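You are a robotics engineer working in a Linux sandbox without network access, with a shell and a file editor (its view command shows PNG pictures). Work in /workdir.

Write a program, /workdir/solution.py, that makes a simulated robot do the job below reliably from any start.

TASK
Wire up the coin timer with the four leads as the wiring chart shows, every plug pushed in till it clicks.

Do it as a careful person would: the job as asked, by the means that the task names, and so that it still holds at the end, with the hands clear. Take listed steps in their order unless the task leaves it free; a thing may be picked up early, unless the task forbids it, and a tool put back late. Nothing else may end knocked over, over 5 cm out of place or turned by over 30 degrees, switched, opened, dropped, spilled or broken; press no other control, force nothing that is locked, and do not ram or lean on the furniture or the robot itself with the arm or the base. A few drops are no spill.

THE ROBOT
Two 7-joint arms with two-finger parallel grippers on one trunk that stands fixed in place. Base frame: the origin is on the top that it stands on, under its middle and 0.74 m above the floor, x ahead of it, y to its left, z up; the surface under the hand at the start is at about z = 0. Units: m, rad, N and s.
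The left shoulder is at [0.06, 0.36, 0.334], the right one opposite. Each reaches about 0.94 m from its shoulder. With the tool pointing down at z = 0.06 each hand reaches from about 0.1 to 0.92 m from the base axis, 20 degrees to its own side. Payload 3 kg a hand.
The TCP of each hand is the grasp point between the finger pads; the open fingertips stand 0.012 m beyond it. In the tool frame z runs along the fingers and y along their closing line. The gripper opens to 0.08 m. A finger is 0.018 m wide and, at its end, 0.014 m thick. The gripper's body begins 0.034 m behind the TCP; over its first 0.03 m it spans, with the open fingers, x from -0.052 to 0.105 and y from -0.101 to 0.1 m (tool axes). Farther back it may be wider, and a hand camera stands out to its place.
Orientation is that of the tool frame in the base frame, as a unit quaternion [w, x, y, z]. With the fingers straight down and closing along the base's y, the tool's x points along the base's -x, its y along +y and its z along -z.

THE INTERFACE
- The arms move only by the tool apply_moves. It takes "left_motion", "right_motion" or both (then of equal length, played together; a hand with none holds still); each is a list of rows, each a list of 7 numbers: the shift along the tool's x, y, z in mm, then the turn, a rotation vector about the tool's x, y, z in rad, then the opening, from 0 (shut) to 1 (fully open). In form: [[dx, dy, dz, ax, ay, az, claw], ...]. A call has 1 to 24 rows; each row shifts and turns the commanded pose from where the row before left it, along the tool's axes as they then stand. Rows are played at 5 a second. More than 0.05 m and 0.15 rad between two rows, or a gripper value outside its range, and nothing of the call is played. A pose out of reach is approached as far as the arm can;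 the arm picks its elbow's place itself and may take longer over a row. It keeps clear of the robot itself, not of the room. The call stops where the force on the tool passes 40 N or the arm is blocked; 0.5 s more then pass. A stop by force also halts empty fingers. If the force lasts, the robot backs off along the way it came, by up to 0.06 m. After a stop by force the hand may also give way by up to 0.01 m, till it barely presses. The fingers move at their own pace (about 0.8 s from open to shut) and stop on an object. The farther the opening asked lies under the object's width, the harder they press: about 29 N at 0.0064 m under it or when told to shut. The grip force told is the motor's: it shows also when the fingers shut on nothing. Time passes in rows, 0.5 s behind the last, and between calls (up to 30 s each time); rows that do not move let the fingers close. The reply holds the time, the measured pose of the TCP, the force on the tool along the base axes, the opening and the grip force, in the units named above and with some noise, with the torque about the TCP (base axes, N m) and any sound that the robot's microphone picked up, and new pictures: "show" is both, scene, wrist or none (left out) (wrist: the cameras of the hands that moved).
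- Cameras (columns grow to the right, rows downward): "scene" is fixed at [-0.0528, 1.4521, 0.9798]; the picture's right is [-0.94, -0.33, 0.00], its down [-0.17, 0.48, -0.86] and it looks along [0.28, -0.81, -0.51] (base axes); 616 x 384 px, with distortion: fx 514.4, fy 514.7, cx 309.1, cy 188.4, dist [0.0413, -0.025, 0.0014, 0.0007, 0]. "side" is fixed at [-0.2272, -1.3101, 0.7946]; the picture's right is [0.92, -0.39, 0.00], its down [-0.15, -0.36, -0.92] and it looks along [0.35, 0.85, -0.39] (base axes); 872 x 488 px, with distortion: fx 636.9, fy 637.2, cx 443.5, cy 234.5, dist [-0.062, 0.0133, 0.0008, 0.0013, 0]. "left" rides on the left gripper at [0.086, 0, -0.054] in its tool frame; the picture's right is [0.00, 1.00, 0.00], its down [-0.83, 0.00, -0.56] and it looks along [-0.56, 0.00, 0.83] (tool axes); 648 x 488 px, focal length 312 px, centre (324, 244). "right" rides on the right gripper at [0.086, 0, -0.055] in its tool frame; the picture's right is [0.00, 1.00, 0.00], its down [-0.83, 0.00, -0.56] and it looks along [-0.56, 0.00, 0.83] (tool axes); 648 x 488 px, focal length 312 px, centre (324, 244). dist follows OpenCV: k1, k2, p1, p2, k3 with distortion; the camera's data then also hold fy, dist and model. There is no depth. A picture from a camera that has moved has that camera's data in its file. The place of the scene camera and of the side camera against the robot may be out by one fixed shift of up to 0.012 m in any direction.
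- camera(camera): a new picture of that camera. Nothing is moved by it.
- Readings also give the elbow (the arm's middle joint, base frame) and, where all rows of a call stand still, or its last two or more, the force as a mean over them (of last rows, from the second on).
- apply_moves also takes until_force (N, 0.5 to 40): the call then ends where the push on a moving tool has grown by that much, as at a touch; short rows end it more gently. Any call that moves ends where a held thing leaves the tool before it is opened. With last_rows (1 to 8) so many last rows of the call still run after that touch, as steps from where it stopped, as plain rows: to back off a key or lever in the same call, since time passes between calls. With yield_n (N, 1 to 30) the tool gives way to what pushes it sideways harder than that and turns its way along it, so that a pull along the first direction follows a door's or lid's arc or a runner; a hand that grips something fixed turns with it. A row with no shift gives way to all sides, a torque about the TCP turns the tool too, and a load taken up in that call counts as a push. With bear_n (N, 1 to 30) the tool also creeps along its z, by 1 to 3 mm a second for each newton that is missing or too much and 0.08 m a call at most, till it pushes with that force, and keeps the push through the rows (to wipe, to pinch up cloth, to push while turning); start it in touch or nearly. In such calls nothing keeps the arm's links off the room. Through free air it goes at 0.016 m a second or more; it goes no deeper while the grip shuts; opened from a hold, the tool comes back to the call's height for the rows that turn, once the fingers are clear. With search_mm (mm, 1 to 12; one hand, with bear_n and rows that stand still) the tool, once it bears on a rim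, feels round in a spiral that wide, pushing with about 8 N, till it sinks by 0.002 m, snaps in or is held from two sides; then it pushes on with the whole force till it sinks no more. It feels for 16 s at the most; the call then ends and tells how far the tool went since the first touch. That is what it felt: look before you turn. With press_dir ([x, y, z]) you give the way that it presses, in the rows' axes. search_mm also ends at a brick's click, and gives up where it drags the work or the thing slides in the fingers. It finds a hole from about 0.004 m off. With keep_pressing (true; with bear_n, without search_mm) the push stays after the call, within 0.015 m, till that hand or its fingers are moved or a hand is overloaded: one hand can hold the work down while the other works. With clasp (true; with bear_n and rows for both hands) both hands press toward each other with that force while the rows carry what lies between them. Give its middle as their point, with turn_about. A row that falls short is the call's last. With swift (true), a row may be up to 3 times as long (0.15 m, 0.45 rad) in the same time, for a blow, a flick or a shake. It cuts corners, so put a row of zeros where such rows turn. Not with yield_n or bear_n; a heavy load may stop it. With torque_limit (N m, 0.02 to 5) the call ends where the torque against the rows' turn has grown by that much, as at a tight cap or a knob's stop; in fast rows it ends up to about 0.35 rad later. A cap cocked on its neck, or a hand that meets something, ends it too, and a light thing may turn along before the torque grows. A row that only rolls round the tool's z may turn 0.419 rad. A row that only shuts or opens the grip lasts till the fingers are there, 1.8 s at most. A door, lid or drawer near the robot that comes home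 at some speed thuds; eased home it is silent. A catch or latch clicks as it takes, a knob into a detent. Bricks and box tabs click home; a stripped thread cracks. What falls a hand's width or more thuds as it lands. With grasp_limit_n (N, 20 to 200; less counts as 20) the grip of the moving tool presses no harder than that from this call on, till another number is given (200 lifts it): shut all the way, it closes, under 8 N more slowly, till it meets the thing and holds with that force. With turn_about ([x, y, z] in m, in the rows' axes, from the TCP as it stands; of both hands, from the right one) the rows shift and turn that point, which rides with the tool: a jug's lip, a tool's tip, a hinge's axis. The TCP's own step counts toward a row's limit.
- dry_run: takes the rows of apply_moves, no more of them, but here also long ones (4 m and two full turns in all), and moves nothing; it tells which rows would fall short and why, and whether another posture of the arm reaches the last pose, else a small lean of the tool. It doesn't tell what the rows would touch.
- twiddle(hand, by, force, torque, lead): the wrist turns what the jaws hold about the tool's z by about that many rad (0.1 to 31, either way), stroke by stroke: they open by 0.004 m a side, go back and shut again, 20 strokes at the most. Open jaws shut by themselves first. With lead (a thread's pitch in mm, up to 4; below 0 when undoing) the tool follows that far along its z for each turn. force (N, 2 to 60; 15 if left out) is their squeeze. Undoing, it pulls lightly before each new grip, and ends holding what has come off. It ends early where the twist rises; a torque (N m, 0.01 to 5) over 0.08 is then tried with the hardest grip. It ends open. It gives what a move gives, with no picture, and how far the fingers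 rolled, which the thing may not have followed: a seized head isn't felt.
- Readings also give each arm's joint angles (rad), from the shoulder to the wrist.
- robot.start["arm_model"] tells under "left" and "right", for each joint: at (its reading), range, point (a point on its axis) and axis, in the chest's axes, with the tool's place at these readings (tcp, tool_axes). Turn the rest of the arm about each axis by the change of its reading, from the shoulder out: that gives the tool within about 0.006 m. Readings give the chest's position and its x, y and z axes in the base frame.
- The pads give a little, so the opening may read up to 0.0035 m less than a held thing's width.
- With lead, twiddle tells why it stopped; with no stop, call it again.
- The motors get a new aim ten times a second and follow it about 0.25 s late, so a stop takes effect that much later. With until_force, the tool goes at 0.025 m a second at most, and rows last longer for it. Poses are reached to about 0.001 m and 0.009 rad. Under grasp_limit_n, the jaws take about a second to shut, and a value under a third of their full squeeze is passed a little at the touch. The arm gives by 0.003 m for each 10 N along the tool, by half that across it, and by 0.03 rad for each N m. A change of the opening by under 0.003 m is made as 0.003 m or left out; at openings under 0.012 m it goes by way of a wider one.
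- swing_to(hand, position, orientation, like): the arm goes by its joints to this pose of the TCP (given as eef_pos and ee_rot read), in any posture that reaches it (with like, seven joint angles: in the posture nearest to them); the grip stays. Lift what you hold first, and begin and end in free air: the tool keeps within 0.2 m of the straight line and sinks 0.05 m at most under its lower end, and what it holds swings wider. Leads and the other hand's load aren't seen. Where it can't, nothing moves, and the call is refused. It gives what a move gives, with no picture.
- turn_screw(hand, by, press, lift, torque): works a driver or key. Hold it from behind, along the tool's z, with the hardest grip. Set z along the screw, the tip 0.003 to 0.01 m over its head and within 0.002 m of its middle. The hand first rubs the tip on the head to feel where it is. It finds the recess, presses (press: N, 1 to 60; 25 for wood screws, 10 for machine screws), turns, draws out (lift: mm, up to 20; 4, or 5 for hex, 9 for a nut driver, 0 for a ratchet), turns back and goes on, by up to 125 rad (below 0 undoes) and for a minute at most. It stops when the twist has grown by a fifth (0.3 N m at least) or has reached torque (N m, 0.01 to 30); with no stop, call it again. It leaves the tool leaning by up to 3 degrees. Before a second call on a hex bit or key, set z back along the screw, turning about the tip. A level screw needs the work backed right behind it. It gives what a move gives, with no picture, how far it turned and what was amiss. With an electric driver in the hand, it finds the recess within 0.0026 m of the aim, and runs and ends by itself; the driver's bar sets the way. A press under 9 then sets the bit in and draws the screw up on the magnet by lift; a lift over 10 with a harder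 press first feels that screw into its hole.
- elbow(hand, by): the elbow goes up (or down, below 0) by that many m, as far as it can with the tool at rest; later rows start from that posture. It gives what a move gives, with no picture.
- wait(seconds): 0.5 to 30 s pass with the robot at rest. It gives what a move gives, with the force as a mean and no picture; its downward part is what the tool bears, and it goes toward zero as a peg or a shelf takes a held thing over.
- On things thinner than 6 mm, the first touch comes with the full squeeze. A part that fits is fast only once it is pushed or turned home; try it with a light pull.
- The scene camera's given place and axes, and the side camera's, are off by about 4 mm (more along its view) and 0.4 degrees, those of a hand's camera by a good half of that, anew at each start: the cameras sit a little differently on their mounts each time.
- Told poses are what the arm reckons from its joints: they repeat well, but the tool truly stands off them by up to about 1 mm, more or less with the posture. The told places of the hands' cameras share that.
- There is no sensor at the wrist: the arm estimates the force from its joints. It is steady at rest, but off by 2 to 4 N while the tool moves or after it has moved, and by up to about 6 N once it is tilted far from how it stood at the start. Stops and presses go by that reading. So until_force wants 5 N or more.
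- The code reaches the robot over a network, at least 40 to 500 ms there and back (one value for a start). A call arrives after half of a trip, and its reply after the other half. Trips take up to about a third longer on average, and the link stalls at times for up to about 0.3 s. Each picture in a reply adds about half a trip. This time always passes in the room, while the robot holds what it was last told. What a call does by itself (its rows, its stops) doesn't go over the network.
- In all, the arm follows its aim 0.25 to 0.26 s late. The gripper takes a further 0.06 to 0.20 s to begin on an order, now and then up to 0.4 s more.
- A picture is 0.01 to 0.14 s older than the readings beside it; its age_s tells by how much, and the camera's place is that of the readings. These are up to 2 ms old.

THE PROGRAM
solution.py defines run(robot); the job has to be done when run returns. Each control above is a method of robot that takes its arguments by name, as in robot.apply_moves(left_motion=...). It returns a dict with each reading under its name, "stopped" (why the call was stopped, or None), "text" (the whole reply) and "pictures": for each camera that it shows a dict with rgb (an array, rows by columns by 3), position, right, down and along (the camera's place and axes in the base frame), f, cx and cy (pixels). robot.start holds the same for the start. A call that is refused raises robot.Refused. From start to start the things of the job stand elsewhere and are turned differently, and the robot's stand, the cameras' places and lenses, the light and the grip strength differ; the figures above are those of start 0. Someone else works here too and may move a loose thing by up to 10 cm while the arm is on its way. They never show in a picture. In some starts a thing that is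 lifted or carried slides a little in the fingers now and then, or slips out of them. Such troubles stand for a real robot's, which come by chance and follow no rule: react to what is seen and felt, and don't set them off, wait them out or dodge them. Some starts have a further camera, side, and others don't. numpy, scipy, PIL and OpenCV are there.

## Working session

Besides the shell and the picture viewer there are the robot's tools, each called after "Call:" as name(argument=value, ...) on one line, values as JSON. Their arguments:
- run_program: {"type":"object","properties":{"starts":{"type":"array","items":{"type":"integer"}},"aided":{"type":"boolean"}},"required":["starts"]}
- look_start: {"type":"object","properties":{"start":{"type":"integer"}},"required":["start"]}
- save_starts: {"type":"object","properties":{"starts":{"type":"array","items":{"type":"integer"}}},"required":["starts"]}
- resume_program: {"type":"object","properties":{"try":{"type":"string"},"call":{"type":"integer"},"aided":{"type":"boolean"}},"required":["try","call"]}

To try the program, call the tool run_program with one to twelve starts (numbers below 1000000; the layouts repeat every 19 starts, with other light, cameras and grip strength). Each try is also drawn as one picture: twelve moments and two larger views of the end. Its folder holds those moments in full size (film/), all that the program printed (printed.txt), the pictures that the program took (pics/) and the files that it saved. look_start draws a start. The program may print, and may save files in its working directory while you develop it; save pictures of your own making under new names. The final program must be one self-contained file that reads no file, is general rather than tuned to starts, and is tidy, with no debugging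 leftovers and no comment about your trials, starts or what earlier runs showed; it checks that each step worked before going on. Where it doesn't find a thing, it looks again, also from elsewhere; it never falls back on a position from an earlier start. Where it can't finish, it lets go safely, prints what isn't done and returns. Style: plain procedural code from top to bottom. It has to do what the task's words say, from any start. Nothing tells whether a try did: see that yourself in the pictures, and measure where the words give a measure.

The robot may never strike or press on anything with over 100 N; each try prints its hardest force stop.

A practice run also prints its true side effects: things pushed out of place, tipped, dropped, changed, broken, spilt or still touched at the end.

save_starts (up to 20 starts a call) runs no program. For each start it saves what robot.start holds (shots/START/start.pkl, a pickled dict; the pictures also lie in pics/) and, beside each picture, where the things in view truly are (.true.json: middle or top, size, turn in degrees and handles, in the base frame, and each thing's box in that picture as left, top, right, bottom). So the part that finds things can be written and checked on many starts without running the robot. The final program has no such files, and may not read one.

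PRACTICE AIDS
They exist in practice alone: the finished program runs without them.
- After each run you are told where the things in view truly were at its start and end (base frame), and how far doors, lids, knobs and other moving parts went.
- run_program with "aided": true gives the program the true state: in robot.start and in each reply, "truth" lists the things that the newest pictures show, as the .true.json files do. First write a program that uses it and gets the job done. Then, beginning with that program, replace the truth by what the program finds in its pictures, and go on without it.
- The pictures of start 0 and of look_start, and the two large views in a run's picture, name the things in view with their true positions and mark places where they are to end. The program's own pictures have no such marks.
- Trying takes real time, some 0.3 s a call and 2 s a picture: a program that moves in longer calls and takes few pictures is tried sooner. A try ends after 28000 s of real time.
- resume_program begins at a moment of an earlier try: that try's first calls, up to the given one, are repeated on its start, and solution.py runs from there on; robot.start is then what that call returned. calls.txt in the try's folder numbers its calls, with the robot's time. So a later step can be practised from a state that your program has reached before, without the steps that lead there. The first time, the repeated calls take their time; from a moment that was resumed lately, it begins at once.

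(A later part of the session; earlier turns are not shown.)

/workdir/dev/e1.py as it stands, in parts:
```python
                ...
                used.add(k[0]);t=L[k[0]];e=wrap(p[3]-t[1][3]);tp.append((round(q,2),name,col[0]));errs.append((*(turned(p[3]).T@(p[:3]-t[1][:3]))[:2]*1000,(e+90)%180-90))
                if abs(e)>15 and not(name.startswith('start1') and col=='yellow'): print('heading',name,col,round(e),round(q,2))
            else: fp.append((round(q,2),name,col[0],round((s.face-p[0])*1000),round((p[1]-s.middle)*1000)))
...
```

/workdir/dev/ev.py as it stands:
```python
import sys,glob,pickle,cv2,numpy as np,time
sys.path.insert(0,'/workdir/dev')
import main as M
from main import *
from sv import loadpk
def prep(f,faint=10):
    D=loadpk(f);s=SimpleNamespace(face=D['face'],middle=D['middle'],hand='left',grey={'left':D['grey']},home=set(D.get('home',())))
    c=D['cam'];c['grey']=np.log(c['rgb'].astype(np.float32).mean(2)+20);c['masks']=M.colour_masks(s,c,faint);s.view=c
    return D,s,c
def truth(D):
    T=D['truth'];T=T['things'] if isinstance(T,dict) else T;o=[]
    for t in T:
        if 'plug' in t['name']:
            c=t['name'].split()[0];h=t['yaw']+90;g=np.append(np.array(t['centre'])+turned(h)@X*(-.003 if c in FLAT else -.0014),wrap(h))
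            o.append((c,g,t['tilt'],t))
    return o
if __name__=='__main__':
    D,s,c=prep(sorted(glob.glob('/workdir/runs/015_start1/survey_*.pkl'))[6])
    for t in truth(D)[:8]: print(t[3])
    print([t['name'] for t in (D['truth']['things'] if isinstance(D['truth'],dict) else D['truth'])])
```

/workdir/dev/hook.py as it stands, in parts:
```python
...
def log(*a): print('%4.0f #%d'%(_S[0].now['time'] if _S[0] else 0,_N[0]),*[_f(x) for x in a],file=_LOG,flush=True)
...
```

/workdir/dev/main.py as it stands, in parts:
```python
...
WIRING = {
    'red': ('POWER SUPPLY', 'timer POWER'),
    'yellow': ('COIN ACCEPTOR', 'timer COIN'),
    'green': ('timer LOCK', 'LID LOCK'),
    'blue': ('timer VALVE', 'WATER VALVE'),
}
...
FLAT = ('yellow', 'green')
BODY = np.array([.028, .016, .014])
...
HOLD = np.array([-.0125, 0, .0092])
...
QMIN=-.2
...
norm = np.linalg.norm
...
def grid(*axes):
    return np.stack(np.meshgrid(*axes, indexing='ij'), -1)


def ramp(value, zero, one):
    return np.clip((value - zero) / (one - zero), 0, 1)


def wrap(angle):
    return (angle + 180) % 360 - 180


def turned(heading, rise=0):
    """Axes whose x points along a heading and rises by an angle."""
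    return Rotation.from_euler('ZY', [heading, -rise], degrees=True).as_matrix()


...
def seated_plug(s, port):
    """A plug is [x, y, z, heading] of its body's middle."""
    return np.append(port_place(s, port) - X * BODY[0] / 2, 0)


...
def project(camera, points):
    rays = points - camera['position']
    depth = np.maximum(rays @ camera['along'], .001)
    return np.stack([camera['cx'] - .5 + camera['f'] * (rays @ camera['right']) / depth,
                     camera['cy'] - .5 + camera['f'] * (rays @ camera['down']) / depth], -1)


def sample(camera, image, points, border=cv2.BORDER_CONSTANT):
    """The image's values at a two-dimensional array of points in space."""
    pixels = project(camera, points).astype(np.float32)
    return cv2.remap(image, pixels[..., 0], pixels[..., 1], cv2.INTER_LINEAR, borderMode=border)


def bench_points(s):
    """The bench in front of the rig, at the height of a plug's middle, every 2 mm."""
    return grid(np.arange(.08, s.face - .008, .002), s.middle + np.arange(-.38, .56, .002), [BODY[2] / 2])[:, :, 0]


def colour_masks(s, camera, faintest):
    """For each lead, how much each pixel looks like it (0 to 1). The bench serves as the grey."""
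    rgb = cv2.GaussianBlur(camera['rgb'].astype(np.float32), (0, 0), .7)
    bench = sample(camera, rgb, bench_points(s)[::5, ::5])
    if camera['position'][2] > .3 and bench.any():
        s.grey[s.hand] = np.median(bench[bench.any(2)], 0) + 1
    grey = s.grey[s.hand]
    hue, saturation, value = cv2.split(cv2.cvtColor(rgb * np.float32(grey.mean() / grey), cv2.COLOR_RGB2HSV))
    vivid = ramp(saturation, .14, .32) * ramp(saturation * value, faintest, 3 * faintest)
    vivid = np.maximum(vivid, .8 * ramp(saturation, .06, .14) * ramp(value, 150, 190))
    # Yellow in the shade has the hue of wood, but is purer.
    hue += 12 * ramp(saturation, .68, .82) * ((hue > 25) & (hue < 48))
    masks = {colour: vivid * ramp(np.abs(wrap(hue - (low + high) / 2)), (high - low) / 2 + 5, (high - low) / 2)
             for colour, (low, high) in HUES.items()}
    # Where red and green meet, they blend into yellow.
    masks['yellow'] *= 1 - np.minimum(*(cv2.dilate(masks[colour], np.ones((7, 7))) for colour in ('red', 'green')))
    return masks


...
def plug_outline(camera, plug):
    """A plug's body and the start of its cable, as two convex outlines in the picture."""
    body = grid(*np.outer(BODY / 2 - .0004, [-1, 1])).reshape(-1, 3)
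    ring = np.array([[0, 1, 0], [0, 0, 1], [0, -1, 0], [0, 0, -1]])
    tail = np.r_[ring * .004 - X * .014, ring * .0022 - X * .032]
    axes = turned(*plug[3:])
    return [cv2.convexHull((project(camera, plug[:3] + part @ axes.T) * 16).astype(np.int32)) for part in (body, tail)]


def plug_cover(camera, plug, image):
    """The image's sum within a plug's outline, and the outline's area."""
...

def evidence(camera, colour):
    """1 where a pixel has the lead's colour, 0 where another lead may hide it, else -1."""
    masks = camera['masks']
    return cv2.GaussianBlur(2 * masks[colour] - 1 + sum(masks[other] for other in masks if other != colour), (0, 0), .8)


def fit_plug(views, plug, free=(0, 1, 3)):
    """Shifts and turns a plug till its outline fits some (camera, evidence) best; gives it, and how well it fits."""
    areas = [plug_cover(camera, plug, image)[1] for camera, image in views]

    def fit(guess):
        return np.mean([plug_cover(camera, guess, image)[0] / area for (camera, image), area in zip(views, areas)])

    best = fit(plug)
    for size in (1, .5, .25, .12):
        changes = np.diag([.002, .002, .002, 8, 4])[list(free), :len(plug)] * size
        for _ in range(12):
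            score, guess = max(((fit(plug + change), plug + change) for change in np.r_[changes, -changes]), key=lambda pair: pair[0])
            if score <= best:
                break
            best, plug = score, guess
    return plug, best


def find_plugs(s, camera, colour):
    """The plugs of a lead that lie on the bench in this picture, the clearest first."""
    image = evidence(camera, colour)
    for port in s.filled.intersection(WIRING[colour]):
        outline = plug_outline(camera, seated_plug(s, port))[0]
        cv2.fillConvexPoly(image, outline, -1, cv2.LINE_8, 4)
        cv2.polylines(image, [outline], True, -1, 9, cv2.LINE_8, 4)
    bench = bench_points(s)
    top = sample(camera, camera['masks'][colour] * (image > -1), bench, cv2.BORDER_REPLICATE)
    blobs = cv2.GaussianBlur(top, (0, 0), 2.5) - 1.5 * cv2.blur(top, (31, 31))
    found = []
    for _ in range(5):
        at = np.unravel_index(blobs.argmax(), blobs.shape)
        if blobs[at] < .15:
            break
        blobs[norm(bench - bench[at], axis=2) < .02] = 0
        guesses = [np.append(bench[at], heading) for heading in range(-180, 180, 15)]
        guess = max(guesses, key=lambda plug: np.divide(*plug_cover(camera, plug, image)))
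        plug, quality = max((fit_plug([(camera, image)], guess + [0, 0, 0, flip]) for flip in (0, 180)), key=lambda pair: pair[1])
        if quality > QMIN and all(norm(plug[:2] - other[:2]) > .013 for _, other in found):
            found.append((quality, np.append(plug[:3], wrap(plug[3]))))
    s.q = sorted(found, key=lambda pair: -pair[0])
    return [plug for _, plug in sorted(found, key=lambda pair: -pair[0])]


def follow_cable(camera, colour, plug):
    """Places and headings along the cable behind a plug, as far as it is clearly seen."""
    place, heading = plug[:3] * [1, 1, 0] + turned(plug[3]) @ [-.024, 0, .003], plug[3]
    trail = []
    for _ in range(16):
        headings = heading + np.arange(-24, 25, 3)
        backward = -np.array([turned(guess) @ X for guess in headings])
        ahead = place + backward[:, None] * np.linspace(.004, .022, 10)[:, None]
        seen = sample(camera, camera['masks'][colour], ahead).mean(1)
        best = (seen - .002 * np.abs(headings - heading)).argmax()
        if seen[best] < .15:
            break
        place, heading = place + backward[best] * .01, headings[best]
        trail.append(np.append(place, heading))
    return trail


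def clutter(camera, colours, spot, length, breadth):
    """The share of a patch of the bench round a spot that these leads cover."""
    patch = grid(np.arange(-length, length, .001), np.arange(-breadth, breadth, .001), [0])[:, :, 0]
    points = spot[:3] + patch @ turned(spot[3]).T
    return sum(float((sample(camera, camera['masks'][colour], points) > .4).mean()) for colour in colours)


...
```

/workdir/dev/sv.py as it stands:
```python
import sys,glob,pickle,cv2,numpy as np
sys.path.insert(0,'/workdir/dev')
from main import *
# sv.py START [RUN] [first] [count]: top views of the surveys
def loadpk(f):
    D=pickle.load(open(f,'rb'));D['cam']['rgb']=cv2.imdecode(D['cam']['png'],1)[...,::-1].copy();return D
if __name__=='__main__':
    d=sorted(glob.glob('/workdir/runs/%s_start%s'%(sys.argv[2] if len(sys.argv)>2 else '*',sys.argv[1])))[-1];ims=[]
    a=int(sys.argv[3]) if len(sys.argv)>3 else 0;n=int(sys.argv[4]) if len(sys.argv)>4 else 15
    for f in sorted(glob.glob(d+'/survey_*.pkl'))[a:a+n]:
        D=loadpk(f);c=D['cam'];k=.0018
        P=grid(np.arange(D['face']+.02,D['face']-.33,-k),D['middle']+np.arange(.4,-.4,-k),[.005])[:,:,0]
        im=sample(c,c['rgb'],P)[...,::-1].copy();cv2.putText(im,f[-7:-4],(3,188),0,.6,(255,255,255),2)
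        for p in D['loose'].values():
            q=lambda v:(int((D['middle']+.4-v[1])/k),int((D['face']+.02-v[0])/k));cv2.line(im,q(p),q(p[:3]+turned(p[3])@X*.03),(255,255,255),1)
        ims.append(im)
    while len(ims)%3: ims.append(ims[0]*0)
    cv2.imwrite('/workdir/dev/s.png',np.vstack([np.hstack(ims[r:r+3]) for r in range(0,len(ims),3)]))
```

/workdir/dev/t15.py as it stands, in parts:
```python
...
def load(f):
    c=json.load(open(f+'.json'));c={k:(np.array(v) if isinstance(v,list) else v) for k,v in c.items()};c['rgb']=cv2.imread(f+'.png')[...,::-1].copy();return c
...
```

View /workdir/dev/s.png

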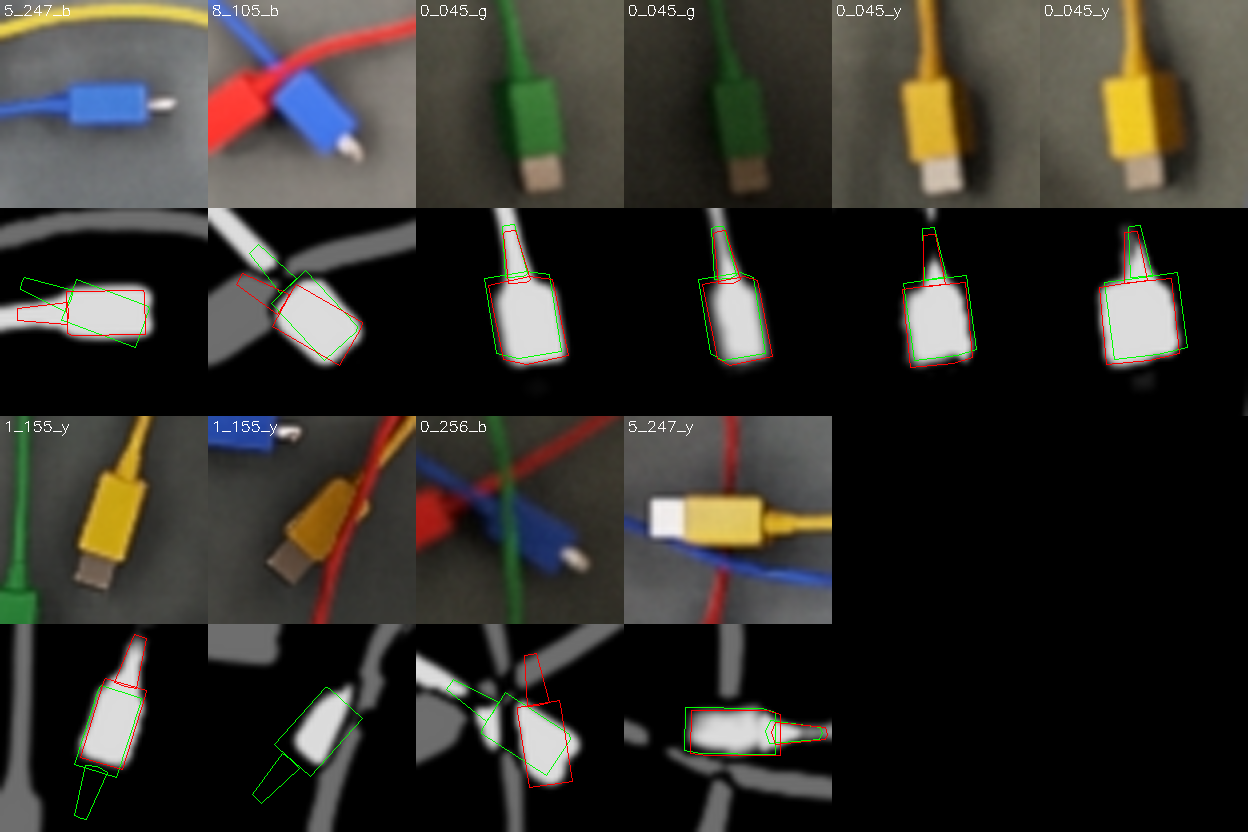

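```bash
cd /workdir/dev; python - <<'E'
t=open('main.py').read()
a=t.index('def evidence(');b=t.index('def fit_plug(')
t=t[:a]+'''def evidence(camera, colour):
    """1 where a pixel has the lead's colour, 0 where another lead may hide it, else -1."""
    own = camera['masks'][colour]
    hidden = cv2.dilate(np.max([camera['masks'][other] for other in WIRING if other != colour], 0), np.ones((3, 3)))
    return cv2.GaussianBlur(own - (1 - own) * (1 - hidden), (0, 0), .8)


'''+t[b:]
a=t.index('def find_plugs(');b=t.index('def follow_cable(')
t=t[:a]+'''def blot_out(camera, plug, image):
    for outline in plug_outline(camera, plug):
        cv2.fillConvexPoly(image, outline, -1, cv2.LINE_8, 4)
        cv2.polylines(image, [outline], True, -1, 6, cv2.LINE_8, 4)


def find_plugs(s, camera, colour):
    """The plugs of a lead that lie on the bench in this picture, the clearest first."""
    image, bench = evidence(camera, colour), bench_points(s)
    seated = s.filled.intersection(WIRING[colour])
    for port in seated:
        blot_out(camera, seated_plug(s, port), image)
    plugs = []
    s.q = []
    while len(plugs) + len(seated) < 2:
        top = sample(camera, image.clip(0), bench)
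        blobs = cv2.GaussianBlur(top, (0, 0), 2.5) - 1.5 * cv2.blur(top, (31, 31))
        fits = []
        for _ in range(3):
            spot = bench[np.unravel_index(blobs.argmax(), blobs.shape)]
            blobs[norm(bench - spot, axis=2) < .012] = -1
            guesses = [np.append(spot, heading) for heading in range(-180, 180, 20)]
            guesses.sort(key=lambda plug: np.divide(*plug_cover(camera, plug, image)))
            fits += [fit_plug([(camera, image)], guess) for guess in guesses[-3:] + [guesses[-1] + [0, 0, 0, 180]]]
        plug, quality = max(fits, key=lambda pair: pair[1])
        if quality < QMIN:
            break
        plugs.append(np.append(plug[:3], wrap(plug[3])))
        s.q.append((quality, plugs[-1]))
        blot_out(camera, plug, image)
    return plugs


'''+t[b:]
t=t.replace('''    # Yellow in the shade has the hue of wood, but is purer.
    hue += 12 * ramp(saturation, .68, .82) * ((hue > 25) & (hue < 48))
''','''    # Yellow in the shade has the hue of the rig's wooden base, but is purer.
    wood = cv2.fillConvexPoly(np.ones_like(hue), outline(camera, grid([-.018, .02], [-.34, .34], [0, .012]) + [s.face, s.middle, 0]), 0, cv2.LINE_8, 4)
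    hue += 14 * ramp(saturation + .4 * wood, .68, .82) * ((hue > 25) & (hue < 48))
''')
t=t.replace('''def bench_points(s):''','''def outline(camera, points):
    """The convex outline of some points in the picture, in sixteenths of a pixel."""
    return cv2.convexHull((project(camera, points.reshape(-1, 3)) * 16).clip(-1e6, 1e6).astype(np.int32))


def bench_points(s):''')
t=t.replace("    return [cv2.convexHull((project(camera, plug[:3] + part @ axes.T) * 16).astype(np.int32)) for part in (body, tail)]","    return [outline(camera, plug[:3] + part @ axes.T) for part in (body, tail)]")
t=t.replace('''    for outline in plug_outline(camera, plug):
        cv2.fillConvexPoly(image, outline, -1, cv2.LINE_8, 4)
        cv2.polylines(image, [outline], True''','''    for part in plug_outline(camera, plug):
        cv2.fillConvexPoly(image, part, -1, cv2.LINE_8, 4)
        cv2.polylines(image, [part], True''')
t=t.replace("ring * .0022 - X * .032]","ring * .0022 - X * .036]")
open('main.py','w').write(t)
t=open('e1.py').read().replace("if abs(e)>15 and not(name.startswith('start1') and col=='yellow'): print(","if abs(e)>12 and q<.75: print(")
open('e1.py','w').write(t)
E
time python e1.py 2>&1 | sed 's/np.float64//g'
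```

```text
share start1_089 LID LOCK True 0.58
heading start1_155 yellow 179 0.65
323 low tp [((0.33), 'start0_045', 'g'), ((0.39), 'start0_064', 'g'), ((0.56), 'start0_102', 'g'), ((0.59), 'start5_101', 'g'), ((0.59), 'start8_259', 'g'), ((0.63), 'start8_286', 'r'), ((0.64), 'start0_076', 'g'), ((0.64), 'start5_357', 'g'), ((0.64), 'start8_277', 'r'), ((0.65), 'start1_155', 'y'), ((0.66), 'start0_128', 'g'), ((0.66), 'start1_068', 'g'), ((0.66), 'start8_277', 'g'), ((0.66), 'start8_295', 'r')]
12 fp [((0.92), 'start8_138', 'b', 46, 447), ((0.92), 'start8_081', 'b', 46, 449), ((0.83), 'start0_256', 'b', 285, 473), ((0.82), 'start8_350', 'b', 45, 448), ((0.82), 'start0_242', 'b', 283, 476), ((0.81), 'start0_183', 'b', 62, 476), ((0.78), 'start0_201', 'b', 284, 473), ((0.77), 'start0_295', 'b', 281, 475), ((0.7), 'start0_215', 'b', 285, 474), ((0.67), 'start0_229', 'b', 288, 476), ((0.66), 'start8_340', 'b', 46, 447), ((0.64), 'start0_270', 'b', 287, 476)]
miss [('start0_183', 'b', 76, 26), ('start0_201', 'b', 76, 26), ('start0_215', 'b', 76, 26), ('start0_229', 'b', 76, 26), ('start0_242', 'b', 76, 26), ('start0_256', 'b', 73, 28), ('start0_270', 'b', 73, 28), ('start0_295', 'b', 73, 28), ('start8_081', 'b', 74, -1), ('start8_138', 'b', 75, 3), ('start8_340', 'b', 71, 11), ('start8_350', 'b', 71, 11)]
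[0.4  0.03 0.18] [2.13 1.32 5.71] [ 6.2  3.2 84. ]
real	0m44.407s
user	0m44.502s
sys	0m0.084s
```

```bash
cd /workdir/dev; python - <<'E'
t=open('main.py').read()
t=t.replace('''        plug, quality = max(fits, key=lambda pair: pair[1])
        if quality < QMIN:''','''        # A plug has little of its own colour round it.
        fits = [(plug, quality - 2 * max(0, clutter(camera, [colour], plug, .03, .03) - .3)) for plug, quality in fits]
        plug, quality = max(fits, key=lambda pair: pair[1])
        if quality < QMIN:''')
t=t.replace("        for _ in range(3):\n            spot = bench[","        while not fits or (len(fits) < 12 and blobs.max() > .15):\n            spot = bench[")
open('main.py','w').write(t)
E
time python e1.py 2>&1 | sed 's/np.float64//g'
```

```text
share start1_089 LID LOCK True 0.58
heading start1_155 yellow 179 0.65
335 low tp [((0.33), 'start0_045', 'g'), ((0.39), 'start0_064', 'g'), ((0.43), 'start0_242', 'b'), ((0.44), 'start0_201', 'b'), ((0.47), 'start8_340', 'b'), ((0.5), 'start0_295', 'b'), ((0.51), 'start0_256', 'b'), ((0.55), 'start8_350', 'b'), ((0.56), 'start0_102', 'g'), ((0.57), 'start0_215', 'b'), ((0.59), 'start0_229', 'b'), ((0.59), 'start5_101', 'g'), ((0.59), 'start8_259', 'g'), ((0.6), 'start0_183', 'b')]
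0 fp []
miss []
[0.46 0.03 0.14] [2.12 1.31 5.63] [ 6.6  3.2 84. ]
real	0m47.457s
user	0m47.471s
sys	0m0.110s
```

```bash
cd /workdir/dev; sed -i 's/quality < QMIN/quality < .15/; /^QMIN=/d' main.py; cat > e3.py <<'E'
from ev import *
import json,re,os
from scipy.spatial.transform import Rotation
# pick views: the two pictures before each 'pick' line
out=[]
for d in sorted(glob.glob('/workdir/runs/015_*')):
    calls=[l.split() for l in open(d+'/calls.txt') if l[0].isdigit()];cams=[int(c[0]) for c in calls if c[-1]=='camera']
    pics=sorted(p for p in glob.glob(d+'/pics/*.png') if '/000_' not in p);assert len(pics)==len(cams);P=dict(zip(cams,pics))
    L=open(d+'/log.txt').read().split('\n');sh=[np.array(x.split(),float)/1000 for x in re.findall(r'\[(.*?)\]',[l for l in L if ' rig ' in l][0])];sh=dict(left=sh[0],right=sh[1])
    for l in L:
        if 'SURVEY' in l: sv=int(l.split('#')[1].split()[0])
        if ' pick ' in l and 'None' not in l:
            n=int(l.split('#')[1].split()[0]);col=[k for k in WIRING if k[0]==l.split(' pick ')[1][0]][0]
            D,s,c=prep(d+'/survey_%03d.pkl'%sv);pos=np.array(re.findall(r'\[(.*?)\]',l)[0].split(),float)
            t=min([t for t in truth(D) if t[0]==col],key=lambda t:norm(t[1][:2]-[s.face-pos[0]/1e3,s.middle+pos[1]/1e3]))
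            V=[]
            for k in [k for k in cams if k<n][-2:]:
                j=json.load(open(P[k][:-4]+'.json'));cam={a:np.array(j[a],float) for a in('position','right','down','along')};cam.update({a:j[a] for a in('f','cx','cy')})
                cam['rgb']=cv2.imread(P[k])[...,::-1].copy();hand=P[k].split('_')[-1][:-4]
                A=np.c_[cam['right'],cam['down'],cam['along']]@np.linalg.inv(np.array([[0,1,0],[-.83,0,-.56],[-.56,0,.83]]).T);cam['position']+=A@sh[hand];V.append(cam)
            out.append(dict(name=d[-6:]+'_%d'%n,col=col,t=t,V=V,face=s.face,middle=s.middle,grey=D['grey'],hand=hand))
pickle.dump(out,open('picks.pkl','wb'));print(len(out))
E
python e3.py; cat > e4.py <<'E'
from ev import *
R=[]
for k in pickle.load(open('picks.pkl','rb')):
    s=SimpleNamespace(face=k['face'],middle=k['middle'],hand='left',grey={'left':k['grey']})
    for c in k['V']: c['masks']=colour_masks(s,c,10)
    V=[(c,evidence(c,k['col'])) for c in k['V']];t=k['t'][1].copy()
    a,_=fit_plug(V[:1],t*[1,1,0,1]+[0,0,.007,0])
    if abs(wrap(a[3]-t[3]))>90 or _<.5: t[3]+=180;a,_=fit_plug(V[:1],t*[1,1,0,1]+[0,0,.007,0])
    b,q=fit_plug(V,a,(0,1,2,3));c=b.copy();c[2]=max(.007,b[2]-.001);c,_=fit_plug(V,c);e,_=fit_plug(V[:1],c)
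    g,q2=fit_plug(V,np.append(b,0),(0,1,2,3,4))
    E=lambda p:[*(turned(t[3]).T@(p[:3]-t[:3])*1000),wrap(p[3]-t[3])]
    R.append([E(a),E(b),E(c),E(e),E(g)]);print(k['name'],k['col'][0],k['hand'][0],'z%.0f'%(t[2]*1e3),k['t'][2],*[str(np.round(x,1)) for x in R[-1]],round(g[4]),round(q,2))
R=np.array(R);print(R.mean(0).round(2),R.std(0).round(2))
E
python e4.py | sed 's/  */ /g'
```

```text
25
start0_32 b r z7 90 [1.1 0.3 0. 0. ] [ 0.8 0.3 -0.2 0. ] [1.1 0.3 0. 0. ] [1.1 0.3 0. 0. ] [ 0.8 0.3 -1.2 0. ] 7 0.86
start0_53 r r z7 90 [1.5 0.2 0. 0. ] [0.5 0.1 0. 0. ] [0.5 0.1 0. 0. ] [1.5 0.2 0. 0. ] [ 0.5 0.1 -3. 0. ] 28 0.98
start0_83 r r z8 84 [ 2.7 -0.5 -1. 0. ] [ 1.9 -0.3 -0.5 1. ] [ 2.1 -0.4 -1. 1. ] [ 2.6 -0.2 -1. 1. ] [ 1.7 -0.2 -0.5 1. ] -1 0.88
start0_116 g r z7 90 [0.8 0.1 0. 0. ] [ 1.8 0.2 -0.7 0. ] [1.3 0.3 0. 0. ] [0.8 0.4 0. 1. ] [ 1.8 0.2 -0.7 0. ] 0 0.74
start0_136 y r z7 90 [1.8 0.3 0. 0. ] [ 1.8 0.3 -0.7 0. ] [1.1 0.6 0. 0. ] [1.8 0.3 0. 0. ] [ 1.5 0.3 -0.2 0. ] 2 0.95
start0_172 g l z7 89 [1.1 0.6 0. 0. ] [ 1.1 0.6 -0.2 0. ] [1.1 0.6 0. 0. ] [1.1 0.6 0. 0. ] [ 1.1 0.6 -0.2 0. ] 0 0.87
start1_30 b l z7 90 [-0. -0.2 0. 0. ] [0. 0. 0. 0.] [0. 0. 0. 0.] [-0. -0.2 0. 0. ] [ 0. 0. -1. 0.] 11 0.92
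start1_57 g r z7 90 [2.6 0. 0. 0. ] [ 2.8 0.1 -0.2 0. ] [2.8 0.1 0. 0. ] [2.6 0. 0. 0. ] [ 2.8 0.1 -0.7 0. ] 3 0.89
start1_76 y r z7 90 [ 0.7 -0.7 0. 0. ] [ 0.1 -0.8 0.5 0. ] [ 0.8 -1. 0. 0. ] [ 0.7 -0.7 0. 0. ] [ 0.1 -0.8 -1.2 0. ] 17 0.96
start1_111 r r z7 90 [2.1 0. 0. 0. ] [ 2.3 -0.1 0.5 0. ] [2.5 0.1 0. 0. ] [2.5 0.1 0. 0. ] [ 2.1 0. 0.5 -1. ] 5 0.97
start1_131 r r z7 90 [2.5 0. 0. 0. ] [ 2.3 -0.1 0.3 0. ] [2.5 0. 0. 0. ] [2.5 0. 0. 0. ] [ 3.2 0.3 -2.2 0. ] 24 0.98
start1_185 b r z7 90 [1.2 0.4 0. 0. ] [0.9 0.4 0. 0. ] [0.9 0.4 0. 0. ] [1.2 0.4 0. 0. ] [ 3.5 0.2 -3.8 -1. ] 28 0.81
start1_272 y l z10 100 [ 5.3 -0.7 -3. 6. ] [ 8.2 -0.6 1.2 0. ] [ 8.2 -0.6 0.2 0. ] [ 8.7 -0.7 0.2 4. ] [ 8.9 -0.8 1.5 0. ] -3 0.8
start5_54 r r z7 90 [-1.7 -0.5 0. 0. ] [-1.9 -0.7 0. 0. ] [-1.9 -0.7 0. 0. ] [-1.4 -0.5 0. 0. ] [-1.9 -0.7 0. -1. ] 2 0.95
start5_89 y r z7 90 [-0.3 -0. 0. 0. ] [ 0. -0.4 -1.3 0. ] [-1.2 0.1 0. 0. ] [-0.4 -0. 0. 0. ] [-0.1 -0.2 -1.3 1. ] 3 0.95
start5_133 y r z9 79 [-0.7 0.7 -2. -1.9] [-0.7 0.7 -1.2 -2.9] [-0.2 0.9 -2. -2.9] [-0.6 0.6 -2. -2.9] [-0.9 0.6 -1.2 -2.9] -1 0.84
start5_235 b l z7 90 [-0.4 0.6 0. 1. ] [-0.4 0.6 0. 1. ] [-0.4 0.6 0. 1. ] [-0.4 0.6 0. 1. ] [-0.6 0.5 0. 1. ] 2 0.8
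start5_318 b r z7 90 [-1.5 -1.1 0. -1. ] [ 1. -0.9 -2.8 -1. ] [-1.5 -1.1 0. -1. ] [-1.5 -1.1 0. -1. ] [ 1.2 -0.9 -5.5 -3. ] 19 0.71
start5_365 g r z7 90 [-1.2 0.4 0. 0. ] [-1.2 0.4 -0.2 0. ] [-1.4 0.3 0. 0. ] [-1.2 0.4 0. 0. ] [-1.4 0.3 -0.2 0. ] 3 0.87
start8_31 r l z7 90 [ 0.8 -1.2 0. 0. ] [-0.2 -1.3 0.5 0. ] [ 0.3 -1. 0. 0. ] [ 0.8 -1.2 0. 0. ] [-0.5 -1.3 1. 0. ] 2 0.98
start8_57 y r z7 88 [-1. 0.3 0. 0. ] [-1.5 0.3 0.5 0. ] [-0.8 0.3 0. 0. ] [-1. 0.3 0. 0. ] [-1. 0.3 -1.5 0. ] 23 0.97
start8_94 b l z7 90 [-0.8 -0.4 0. 0. ] [-0.8 -0.4 0.2 0. ] [-1. -0.4 0. 0. ] [-0.8 -0.4 0. 0. ] [ 0.2 -0.5 -2.8 0. ] 25 0.92
start8_127 g r z7 90 [-0.2 0. 0. 0. ] [-0.7 0.3 1. 0. ] [0.5 0.2 0. 0. ] [-0.2 0. 0. 0. ] [-0.7 0.3 1.2 0. ] -4 0.76
start8_217 y r z9 79 [ 1.1 0.7 -2. 0. ] [-0.6 0.4 -1. 0. ] [ 0.7 0.6 -2. 1. ] [ 1.1 0.9 -2. 1. ] [-0.6 0.4 -1. 0. ] 0 0.89
start8_248 y r z7 90 [-0.3 0.4 0. 0. ] [ 0.2 0.2 -0.5 0. ] [-0.2 -0.2 0. 0. ] [-0.5 0.2 0. 0. ] [ 0.2 0.2 -0.7 -1.9] 4 0.94
[[ 0.68 -0.01 -0.32 0.16]
 [ 0.71 -0.03 -0.2 -0.08]
 [ 0.71 0.01 -0.19 -0.04]
 [ 0.84 0.01 -0.19 0.16]
 [ 0.88 -0.03 -1. -0.31]] [[1.57 0.52 0.79 1.28]
 [1.96 0.51 0.81 0.66]
 [1.98 0.54 0.57 0.69]
 [2.03 0.53 0.57 1.06]
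 [2.15 0.5 1.53 0.98]]
```

```bash
cd /workdir/dev; cat > e5.py <<'E'
from ev import *
from scipy.optimize import least_squares
from scipy.spatial.transform import Rotation
B=np.linalg.inv(np.array([[0,1,0],[-.83,0,-.56],[-.56,0,.83]]).T)
obs={}
def add(key,c,col,t):
    if abs(t[2]-90)>1 or t[1][2]>.0075: return
    a,q=fit_plug([(c,evidence(c,col))],t[1])
    if q>.8 and abs(wrap(a[3]-t[1][3]))<4: obs.setdefault(key,[]).append(({k:c[k] for k in('position','right','down','along','f','cx','cy')},project(c,a[:3]),t[1][:3]))
for k in pickle.load(open('picks.pkl','rb')):
    s=SimpleNamespace(face=k['face'],middle=k['middle'],hand='left',grey={'left':k['grey']})
    for c in k['V']:
        c['masks']=colour_masks(s,c,10)
        for _ in range(3): add((k['name'][5],k['hand']),c,k['col'],k['t'])
for d in glob.glob('/workdir/runs/015_*'):
    calls=[l.split() for l in open(d+'/calls.txt') if l[0].isdigit()];cams=[int(c[0]) for c in calls if c[-1]=='camera'];P=dict(zip(cams,sorted(p for p in glob.glob(d+'/pics/*.png') if '/000_' not in p)))
    for f in sorted(glob.glob(d+'/survey_*.pkl'))[:8]:
        D,s,c=prep(f)
        for t in truth(D): add((d[-1],P[int(f[-7:-4])].split('_')[-1][:-4]),c,t[0],t)
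for key,O in sorted(obs.items()):
    def res(p):
        r=[]
        for c,uv,P in O:
            C=np.c_[c['right'],c['down'],c['along']];A=C@B;R=C@Rotation.from_rotvec(np.radians(p[3:6])).as_matrix()
            k=dict(c,position=c['position']+A@p[:3]/1e3,right=R[:,0],down=R[:,1],along=R[:,2],f=c['f']*(1+p[6]/100));r+=list((project(k,P)-uv)*norm(P-c['position'])/.3)
        return np.r_[r,p[:3]/10,p[3:6],p[6]]
    o=least_squares(res,np.zeros(7));print(key,len(O),o.x.round(2),res(np.zeros(7))[:-7].std().round(2),o.fun[:-7].std().round(2),np.sqrt(np.diag(np.linalg.inv(o.jac.T@o.jac))).round(1))
E
python e5.py; grep -h ' rig ' /workdir/runs/015_*/log.txt
```

```text
('0', 'left') 5 [ 0.79 -0.8   2.59 -0.18 -0.1   0.35  0.15] 0.61 0.1 [1.6 1.6 5.7 0.5 0.3 0.5 0.9]
('0', 'right') 40 [ 0.7  -0.2  -2.67  0.41 -0.03 -0.15  1.03] 1.48 0.57 [1.  0.4 1.8 0.1 0.1 0.1 0.5]
('1', 'left') 13 [-0.91  0.82  0.66  0.2  -0.22 -0.14  0.2 ] 0.89 0.33 [1.4 0.6 2.5 0.1 0.1 0.1 0.7]
('1', 'right') 54 [ 1.55  0.65 -2.98  0.34 -0.08 -0.21  0.87] 1.25 0.52 [0.8 0.3 1.6 0.1 0.1 0.1 0.4]
('5', 'left') 14 [-0.18 -0.82  2.38 -0.24  0.11  0.02  0.14] 0.9 0.49 [1.5 0.8 4.2 0.2 0.1 0.1 0.9]
('5', 'right') 48 [ 0.45 -0.17 -1.74 -0.08  0.09  0.06  1.04] 1.07 0.66 [1.  0.4 1.9 0.1 0.1 0.1 0.5]
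('8', 'left') 25 [-0.47  0.95  0.16  0.06 -0.11  0.18  0.12] 0.82 0.56 [1.1 0.4 2.  0.1 0.1 0.1 0.5]
('8', 'right') 23 [-0.91 -0.36 -0.39  0.24  0.06  0.13  0.22] 0.95 0.53 [1.2 0.5 2.3 0.1 0.1 0.1 0.6]
  19 #14 rig 440.0 90.0 [2.8 -3.0 0.3] [-0.4 0.3 2.6]
  23 #14 rig 440.5 90.0 [0.8 -1.0 0.7] [-4.0 -1.0 4.2]
  23 #14 rig 437.5 140.0 [1.7 -2.1 -4.2] [4.6 -2.4 -3.4]
  21 #14 rig 439.5 190.0 [-1.2 -0.6 3.3] [3.2 1.2 -0.3]
```

```bash
cd /workdir/dev; cat > e6.py <<'E'
from ev import *
ims=[]
for f in sorted(glob.glob('/workdir/runs/015_*/hand_*.pkl')):
    D,s,c=prep(f,4);p=D['pose'][0]-HOLD;t=min([t for t in truth(D) if t[0]==D['colour']],key=lambda t:norm(t[1][:3]-p));e=(t[1][:3]-p)*1e3
    u,v=project(c,p-X*.014).astype(int);w=50;k=1.8
    def cr(im): return cv2.resize(im[v-w:v+w,u-w:u+w][::-1,::-1].copy(),None,fx=k,fy=k,interpolation=cv2.INTER_CUBIC)
    A=cr((255*(c['rgb'][...,::-1]/255)**.6).astype(np.uint8));cv2.putText(A,'%s %.1f %.1f %d'%(f[23]+f[-8:-4],e[0],e[2],t[2]),(2,12),0,.42,(255,255,255));cv2.line(A,(0,90),(20,90),(255,255,255));ims.append(A)
while len(ims)%7: ims.append(ims[0]*0)
cv2.imwrite('s.png',np.vstack([np.hstack(ims[r:r+7]) for r in range(0,len(ims),7)]))
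E
python e6.py
```

```text
(no output)
```

View /workdir/dev/s.png

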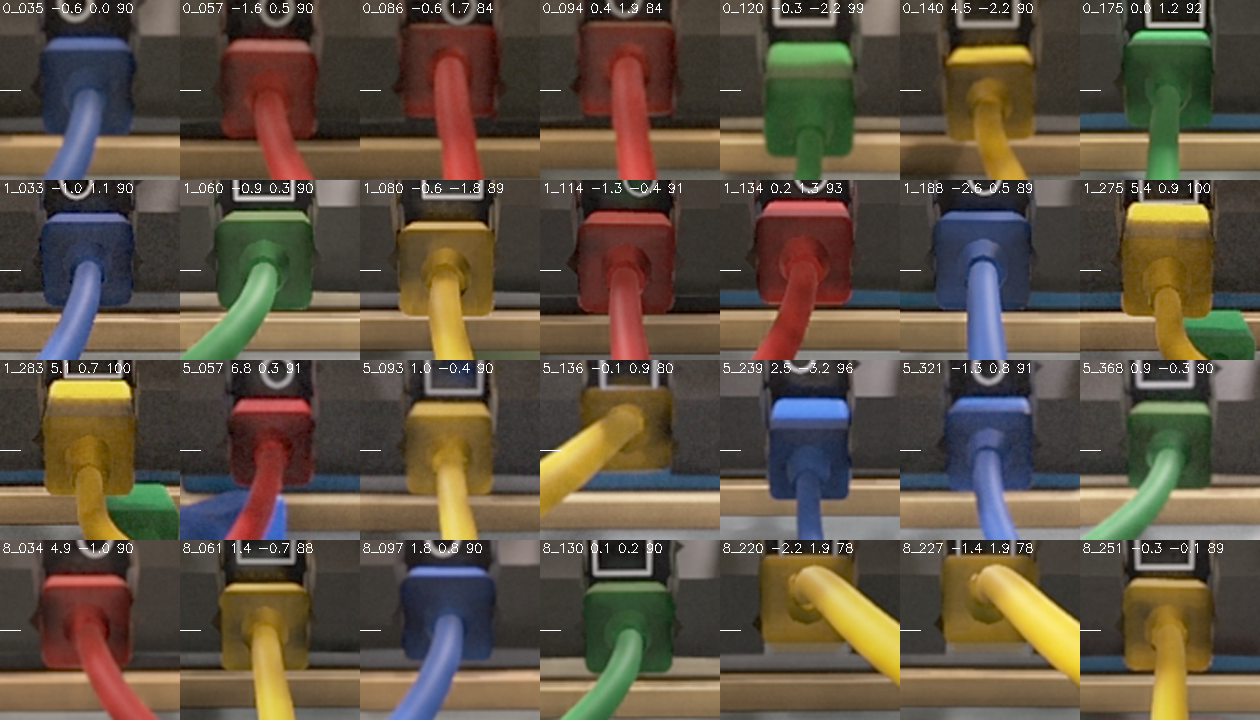

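```bash
cd /workdir/dev; cat > e7.py <<'E'
from ev import *
R=[]
for f in sorted(glob.glob('/workdir/runs/015_*/hand_*.pkl')):
    D,s,c=prep(f,4);p=D['pose'][0]-HOLD;t=min([t for t in truth(D) if t[0]==D['colour']],key=lambda t:norm(t[1][:3]-p));e=(t[1][:3]-p)*1e3
    if abs(wrap(t[1][3]))>90: e[0]-=6 if t[0] in FLAT else 2.8
    m=c['masks'][D['colour']]
    # rows of the plug's outline: strips left and right of the cable
    zs=np.arange(-.02,.02,.0002)
    prof=np.array([sample(c,m,p+grid([-.014],side*np.linspace(.003,.0055,6),zs)[0]).mean(0) for side in(-1,1)]).min(0)
    cs=np.cumsum(2*prof-1);lo=np.argmin(cs[:110]);hi=110+np.argmax(cs[110:]);
    def edges(z,pi):
        pts=p+[0,0,z]+grid(*np.outer(BODY/2-[.001,0,0],[-1,1])).reshape(-1,3)@turned(0,pi).T;r=pts-c['position'];h=c['position'][2]+r[:,2]*(p[0]-.014-c['position'][0])/r[:,0]-p[2];return h.min(),h.max()
    G=grid(np.arange(-.006,.006,.0002),np.arange(-14,16,1.)).reshape(-1,2);z,pi=min(G,key=lambda g:norm(np.array(edges(*g))-[zs[lo],zs[hi]])+abs(g[1])*5e-6)
    tr=e[2]+24*np.radians(t[2]-90);es=z*1e3+24*np.radians(pi)
    print(f[23]+f[-8:-4],t[0][0],'true x%.1f z%.1f p%d tip%.1f'%(e[0],e[2],t[2]-90,tr),'| edges %.1f %.1f z%.1f p%d tip%.1f'%(zs[lo]*1e3,zs[hi]*1e3,z*1e3,pi,es),'q%.2f'%prof[lo:hi].mean());R.append((z*1e3-e[2],pi-t[2]+90,es-tr))
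R=np.array(R);print(np.median(R,0),R.std(0))
E
python e7.py; grep -h ' push ' /workdir/runs/015_*/log.txt | cut -c1-120
```

```text
0_035 b true x-0.6 z0.0 p0 tip0.0 | edges -7.2 8.2 z-0.0 p2 tip0.8 q0.97
0_057 r true x-1.6 z0.5 p0 tip0.5 | edges -8.2 8.0 z-0.6 p4 tip1.1 q0.99
0_086 r true x-0.6 z1.7 p-6 tip-0.8 | edges -5.2 9.8 z2.0 p2 tip2.8 q0.98
0_094 r true x0.4 z1.9 p-6 tip-0.6 | edges -5.0 9.6 z2.0 p1 tip2.4 q0.97
0_120 g true x-0.3 z-2.2 p9 tip1.6 | edges -11.0 7.4 z-2.6 p9 tip1.2 q0.89
0_140 y true x4.5 z-2.2 p0 tip-2.2 | edges -8.4 7.4 z-1.2 p2 tip-0.4 q0.96
0_175 g true x0.0 z1.2 p2 tip2.0 | edges -7.0 9.2 z0.6 p4 tip2.3 q0.92
1_033 b true x-1.0 z1.1 p0 tip1.1 | edges -6.2 9.0 z0.8 p1 tip1.2 q0.93
1_060 g true x-0.9 z0.3 p0 tip0.3 | edges -6.2 7.0 z-0.4 p-3 tip-1.7 q0.99
1_080 y true x-0.6 z-1.8 p-1 tip-2.2 | edges -7.6 7.0 z-1.0 p-1 tip-1.4 q0.95
1_114 r true x-1.3 z-0.4 p1 tip0.0 | edges -7.2 8.6 z0.2 p3 tip1.5 q0.98
1_134 r true x0.2 z1.3 p3 tip2.6 | edges -6.2 10.2 z1.6 p5 tip3.7 q0.99
1_188 b true x-2.6 z0.5 p-1 tip0.1 | edges -6.4 8.8 z0.6 p1 tip1.0 q0.98
1_275 y true x-0.6 z0.9 p10 tip5.1 | edges -8.0 10.0 z0.4 p9 tip4.2 q0.97
1_283 y true x-0.9 z0.7 p10 tip4.9 | edges -8.0 10.8 z0.8 p11 tip5.4 q0.97
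5_057 r true x6.8 z0.3 p1 tip0.7 | edges -6.4 8.6 z0.4 p0 tip0.4 q0.98
5_093 y true x1.0 z-0.4 p0 tip-0.4 | edges -8.0 7.8 z-1.0 p1 tip-0.6 q0.98
5_136 y true x-0.1 z0.9 p-10 tip-3.3 | edges -4.0 9.2 z2.0 p-2 tip1.2 q0.98
5_239 b true x2.5 z-3.2 p6 tip-0.7 | edges -9.0 9.0 z-1.2 p5 tip0.9 q0.99
5_321 b true x-1.3 z0.8 p1 tip1.2 | edges -7.4 8.8 z-0.0 p3 tip1.3 q0.98
5_368 g true x0.9 z-0.3 p0 tip-0.3 | edges -6.6 5.6 z-1.6 p-4 tip-3.3 q0.80
8_034 r true x4.9 z-1.0 p0 tip-1.0 | edges -7.0 8.6 z0.2 p2 tip1.0 q0.97
8_061 y true x1.4 z-0.7 p-2 tip-1.5 | edges -7.2 7.2 z-0.8 p-2 tip-1.6 q0.97
8_097 b true x1.8 z0.8 p0 tip0.8 | edges -5.6 9.4 z1.4 p1 tip1.8 q0.94
8_130 g true x0.1 z0.2 p0 tip0.2 | edges -7.2 5.8 z-1.4 p-3 tip-2.7 q0.95
8_220 y true x-2.2 z1.9 p-12 tip-3.1 | edges -4.0 11.4 z3.6 p3 tip4.9 q0.98
8_227 y true x-1.4 z1.9 p-12 tip-3.1 | edges -3.6 11.4 z2.0 p-11 tip-2.6 q0.98
8_251 y true x-0.3 z-0.1 p-1 tip-0.5 | edges -7.4 8.2 z-0.2 p2 tip0.6 q0.98
[0.1        1.5        0.68775804] [0.84128182 3.78284932 2.12192505]
  79 #38   push True [-0.0 1.4 2.1] inhand 1.23 true [-0.6 -0.2 0.0] 90 0 port [0.0 2.0 -0.5] 0.687
 133 #60   push True [0.4 0.5 3.0] inhand 2.29 true [-1.6 0.2 0.5] 90 0 port [0.0 -2.2 -0.8] 0.421
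 193 #90   push False [-4.9 2.1 4.7] inhand 3.4 true [-0.6 -0.1 1.7] 84 1 port [0.0 -2.2 -1.0] 0.533
 206 #97   push True [-1.0 0.1 4.4] inhand 4.09 true [0.4 -0.4 1.9] 84 0 port [0.0 -2.2 -1.0] 0.499
 270 #123   push True [0.7 0.2 6.0] inhand 1.09 true [-0.3 0.1 -2.2] 99 0 port [0.0 1.0 -0.8] 0.669
 330 #143   push True [-4.5 0.5 3.7] inhand 0.0944 true [4.5 -0.9 -2.2] 90 -1 port [0.0 -0.7 -0.5] 0.654
 400 #178   push True [-0.2 -0.4 3.5] inhand 2.7 true [0.0 0.1 1.2] 92 0 port [0.0 0.5 -1.8] 0.565
  79 #36   push True [-1.0 -0.2 2.4] inhand 2.59 true [-1.0 -0.1 1.1] 90 0 port [0.0 2.0 -0.3] 0.49
 149 #63   push True [-0.2 -0.4 -1.5] inhand -1.17 true [-0.9 0.2 0.3] 90 0 port [0.0 1.0 0.8] 0.492
 312 #117   push True [0.1 -0.4 1.9] inhand 2.44 true [-1.3 0.2 -0.4] 91 0 port [0.0 -1.7 0.5] 0.376
 355 #137   push True [-1.3 -0.9 2.6] inhand 4.44 true [0.2 0.7 1.3] 93 0 port [0.0 -0.5 0.0] 0.364
 728 #279   push False [-4.6 0.3 4.6] inhand 4.92 true [5.4 0.5 0.9] 100 -179 port [0.0 0.3 -1.0] 0.506
 150 #61   push False [14.4 -2.1 9.3] inhand 2.62 true [6.8 0.0 0.3] 91 0 port [0.0 -1.0 -1.3] 0.547
 241 #96   push True [2.2 0.9 -1.7] inhand -3.64 true [1.0 -0.6 -0.4] 90 1 port [0.0 -1.2 -0.5] 0.38
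 345 #140   push False [-4.6 0.5 4.7] inhand 0.453 true [-0.1 0.5 0.9] 80 -1 port [0.0 0.0 -2.3] 0.656
 596 #242   push True [-0.1 0.5 5.4] inhand 1.28 true [2.5 0.2 -3.2] 96 0 port [0.0 2.0 -0.3] 0.728
 775 #324   push True [3.1 0.3 2.7] inhand 1.75 true [-1.3 0.1 0.8] 91 -1 port [0.0 0.5 -1.0] 0.559
 891 #371   push True [0.9 0.3 -0.8] inhand -3.4 true [0.9 0.1 -0.3] 90 -1 port [0.0 0.8 -1.5] 0.594
  78 #37   push True [-4.6 -0.2 3.2] inhand 2.51 true [4.9 0.2 -1.0] 90 2 port [0.0 -2.0 0.0] 0.677
 155 #65   push False [-3.2 2.0 -1.6] inhand -3.93 true [1.4 0.1 -0.7] 88 0 port [0.0 -0.7 0.0] 0.529
 235 #100   push True [-2.0 -0.5 3.0] inhand 3.09 true [1.8 1.0 0.8] 90 1 port [0.0 1.5 0.3] 0.546
 314 #133   push True [-0.3 0.4 -1.3] inhand -2.18 true [0.1 -0.3 0.2] 90 0 port [0.0 1.3 -0.3] 0.444
 506 #223   push False [-11.4 0.9 -1.5] inhand 3.65 true [-2.2 0.1 1.9] 78 0 port [0.0 -0.7 -1.5] 0.412
 527 #230   push False [-11.4 7.1 5.1] inhand 3.65 true [-1.4 -0.2 1.9] 78 -1 port [0.0 -0.7 -1.3] 0.446
 573 #254   push True [-0.5 -0.2 -1.8] inhand -2.02 true [-0.3 0.2 -0.1] 89 0 port [0.0 0.5 -0.3] 0.477
```

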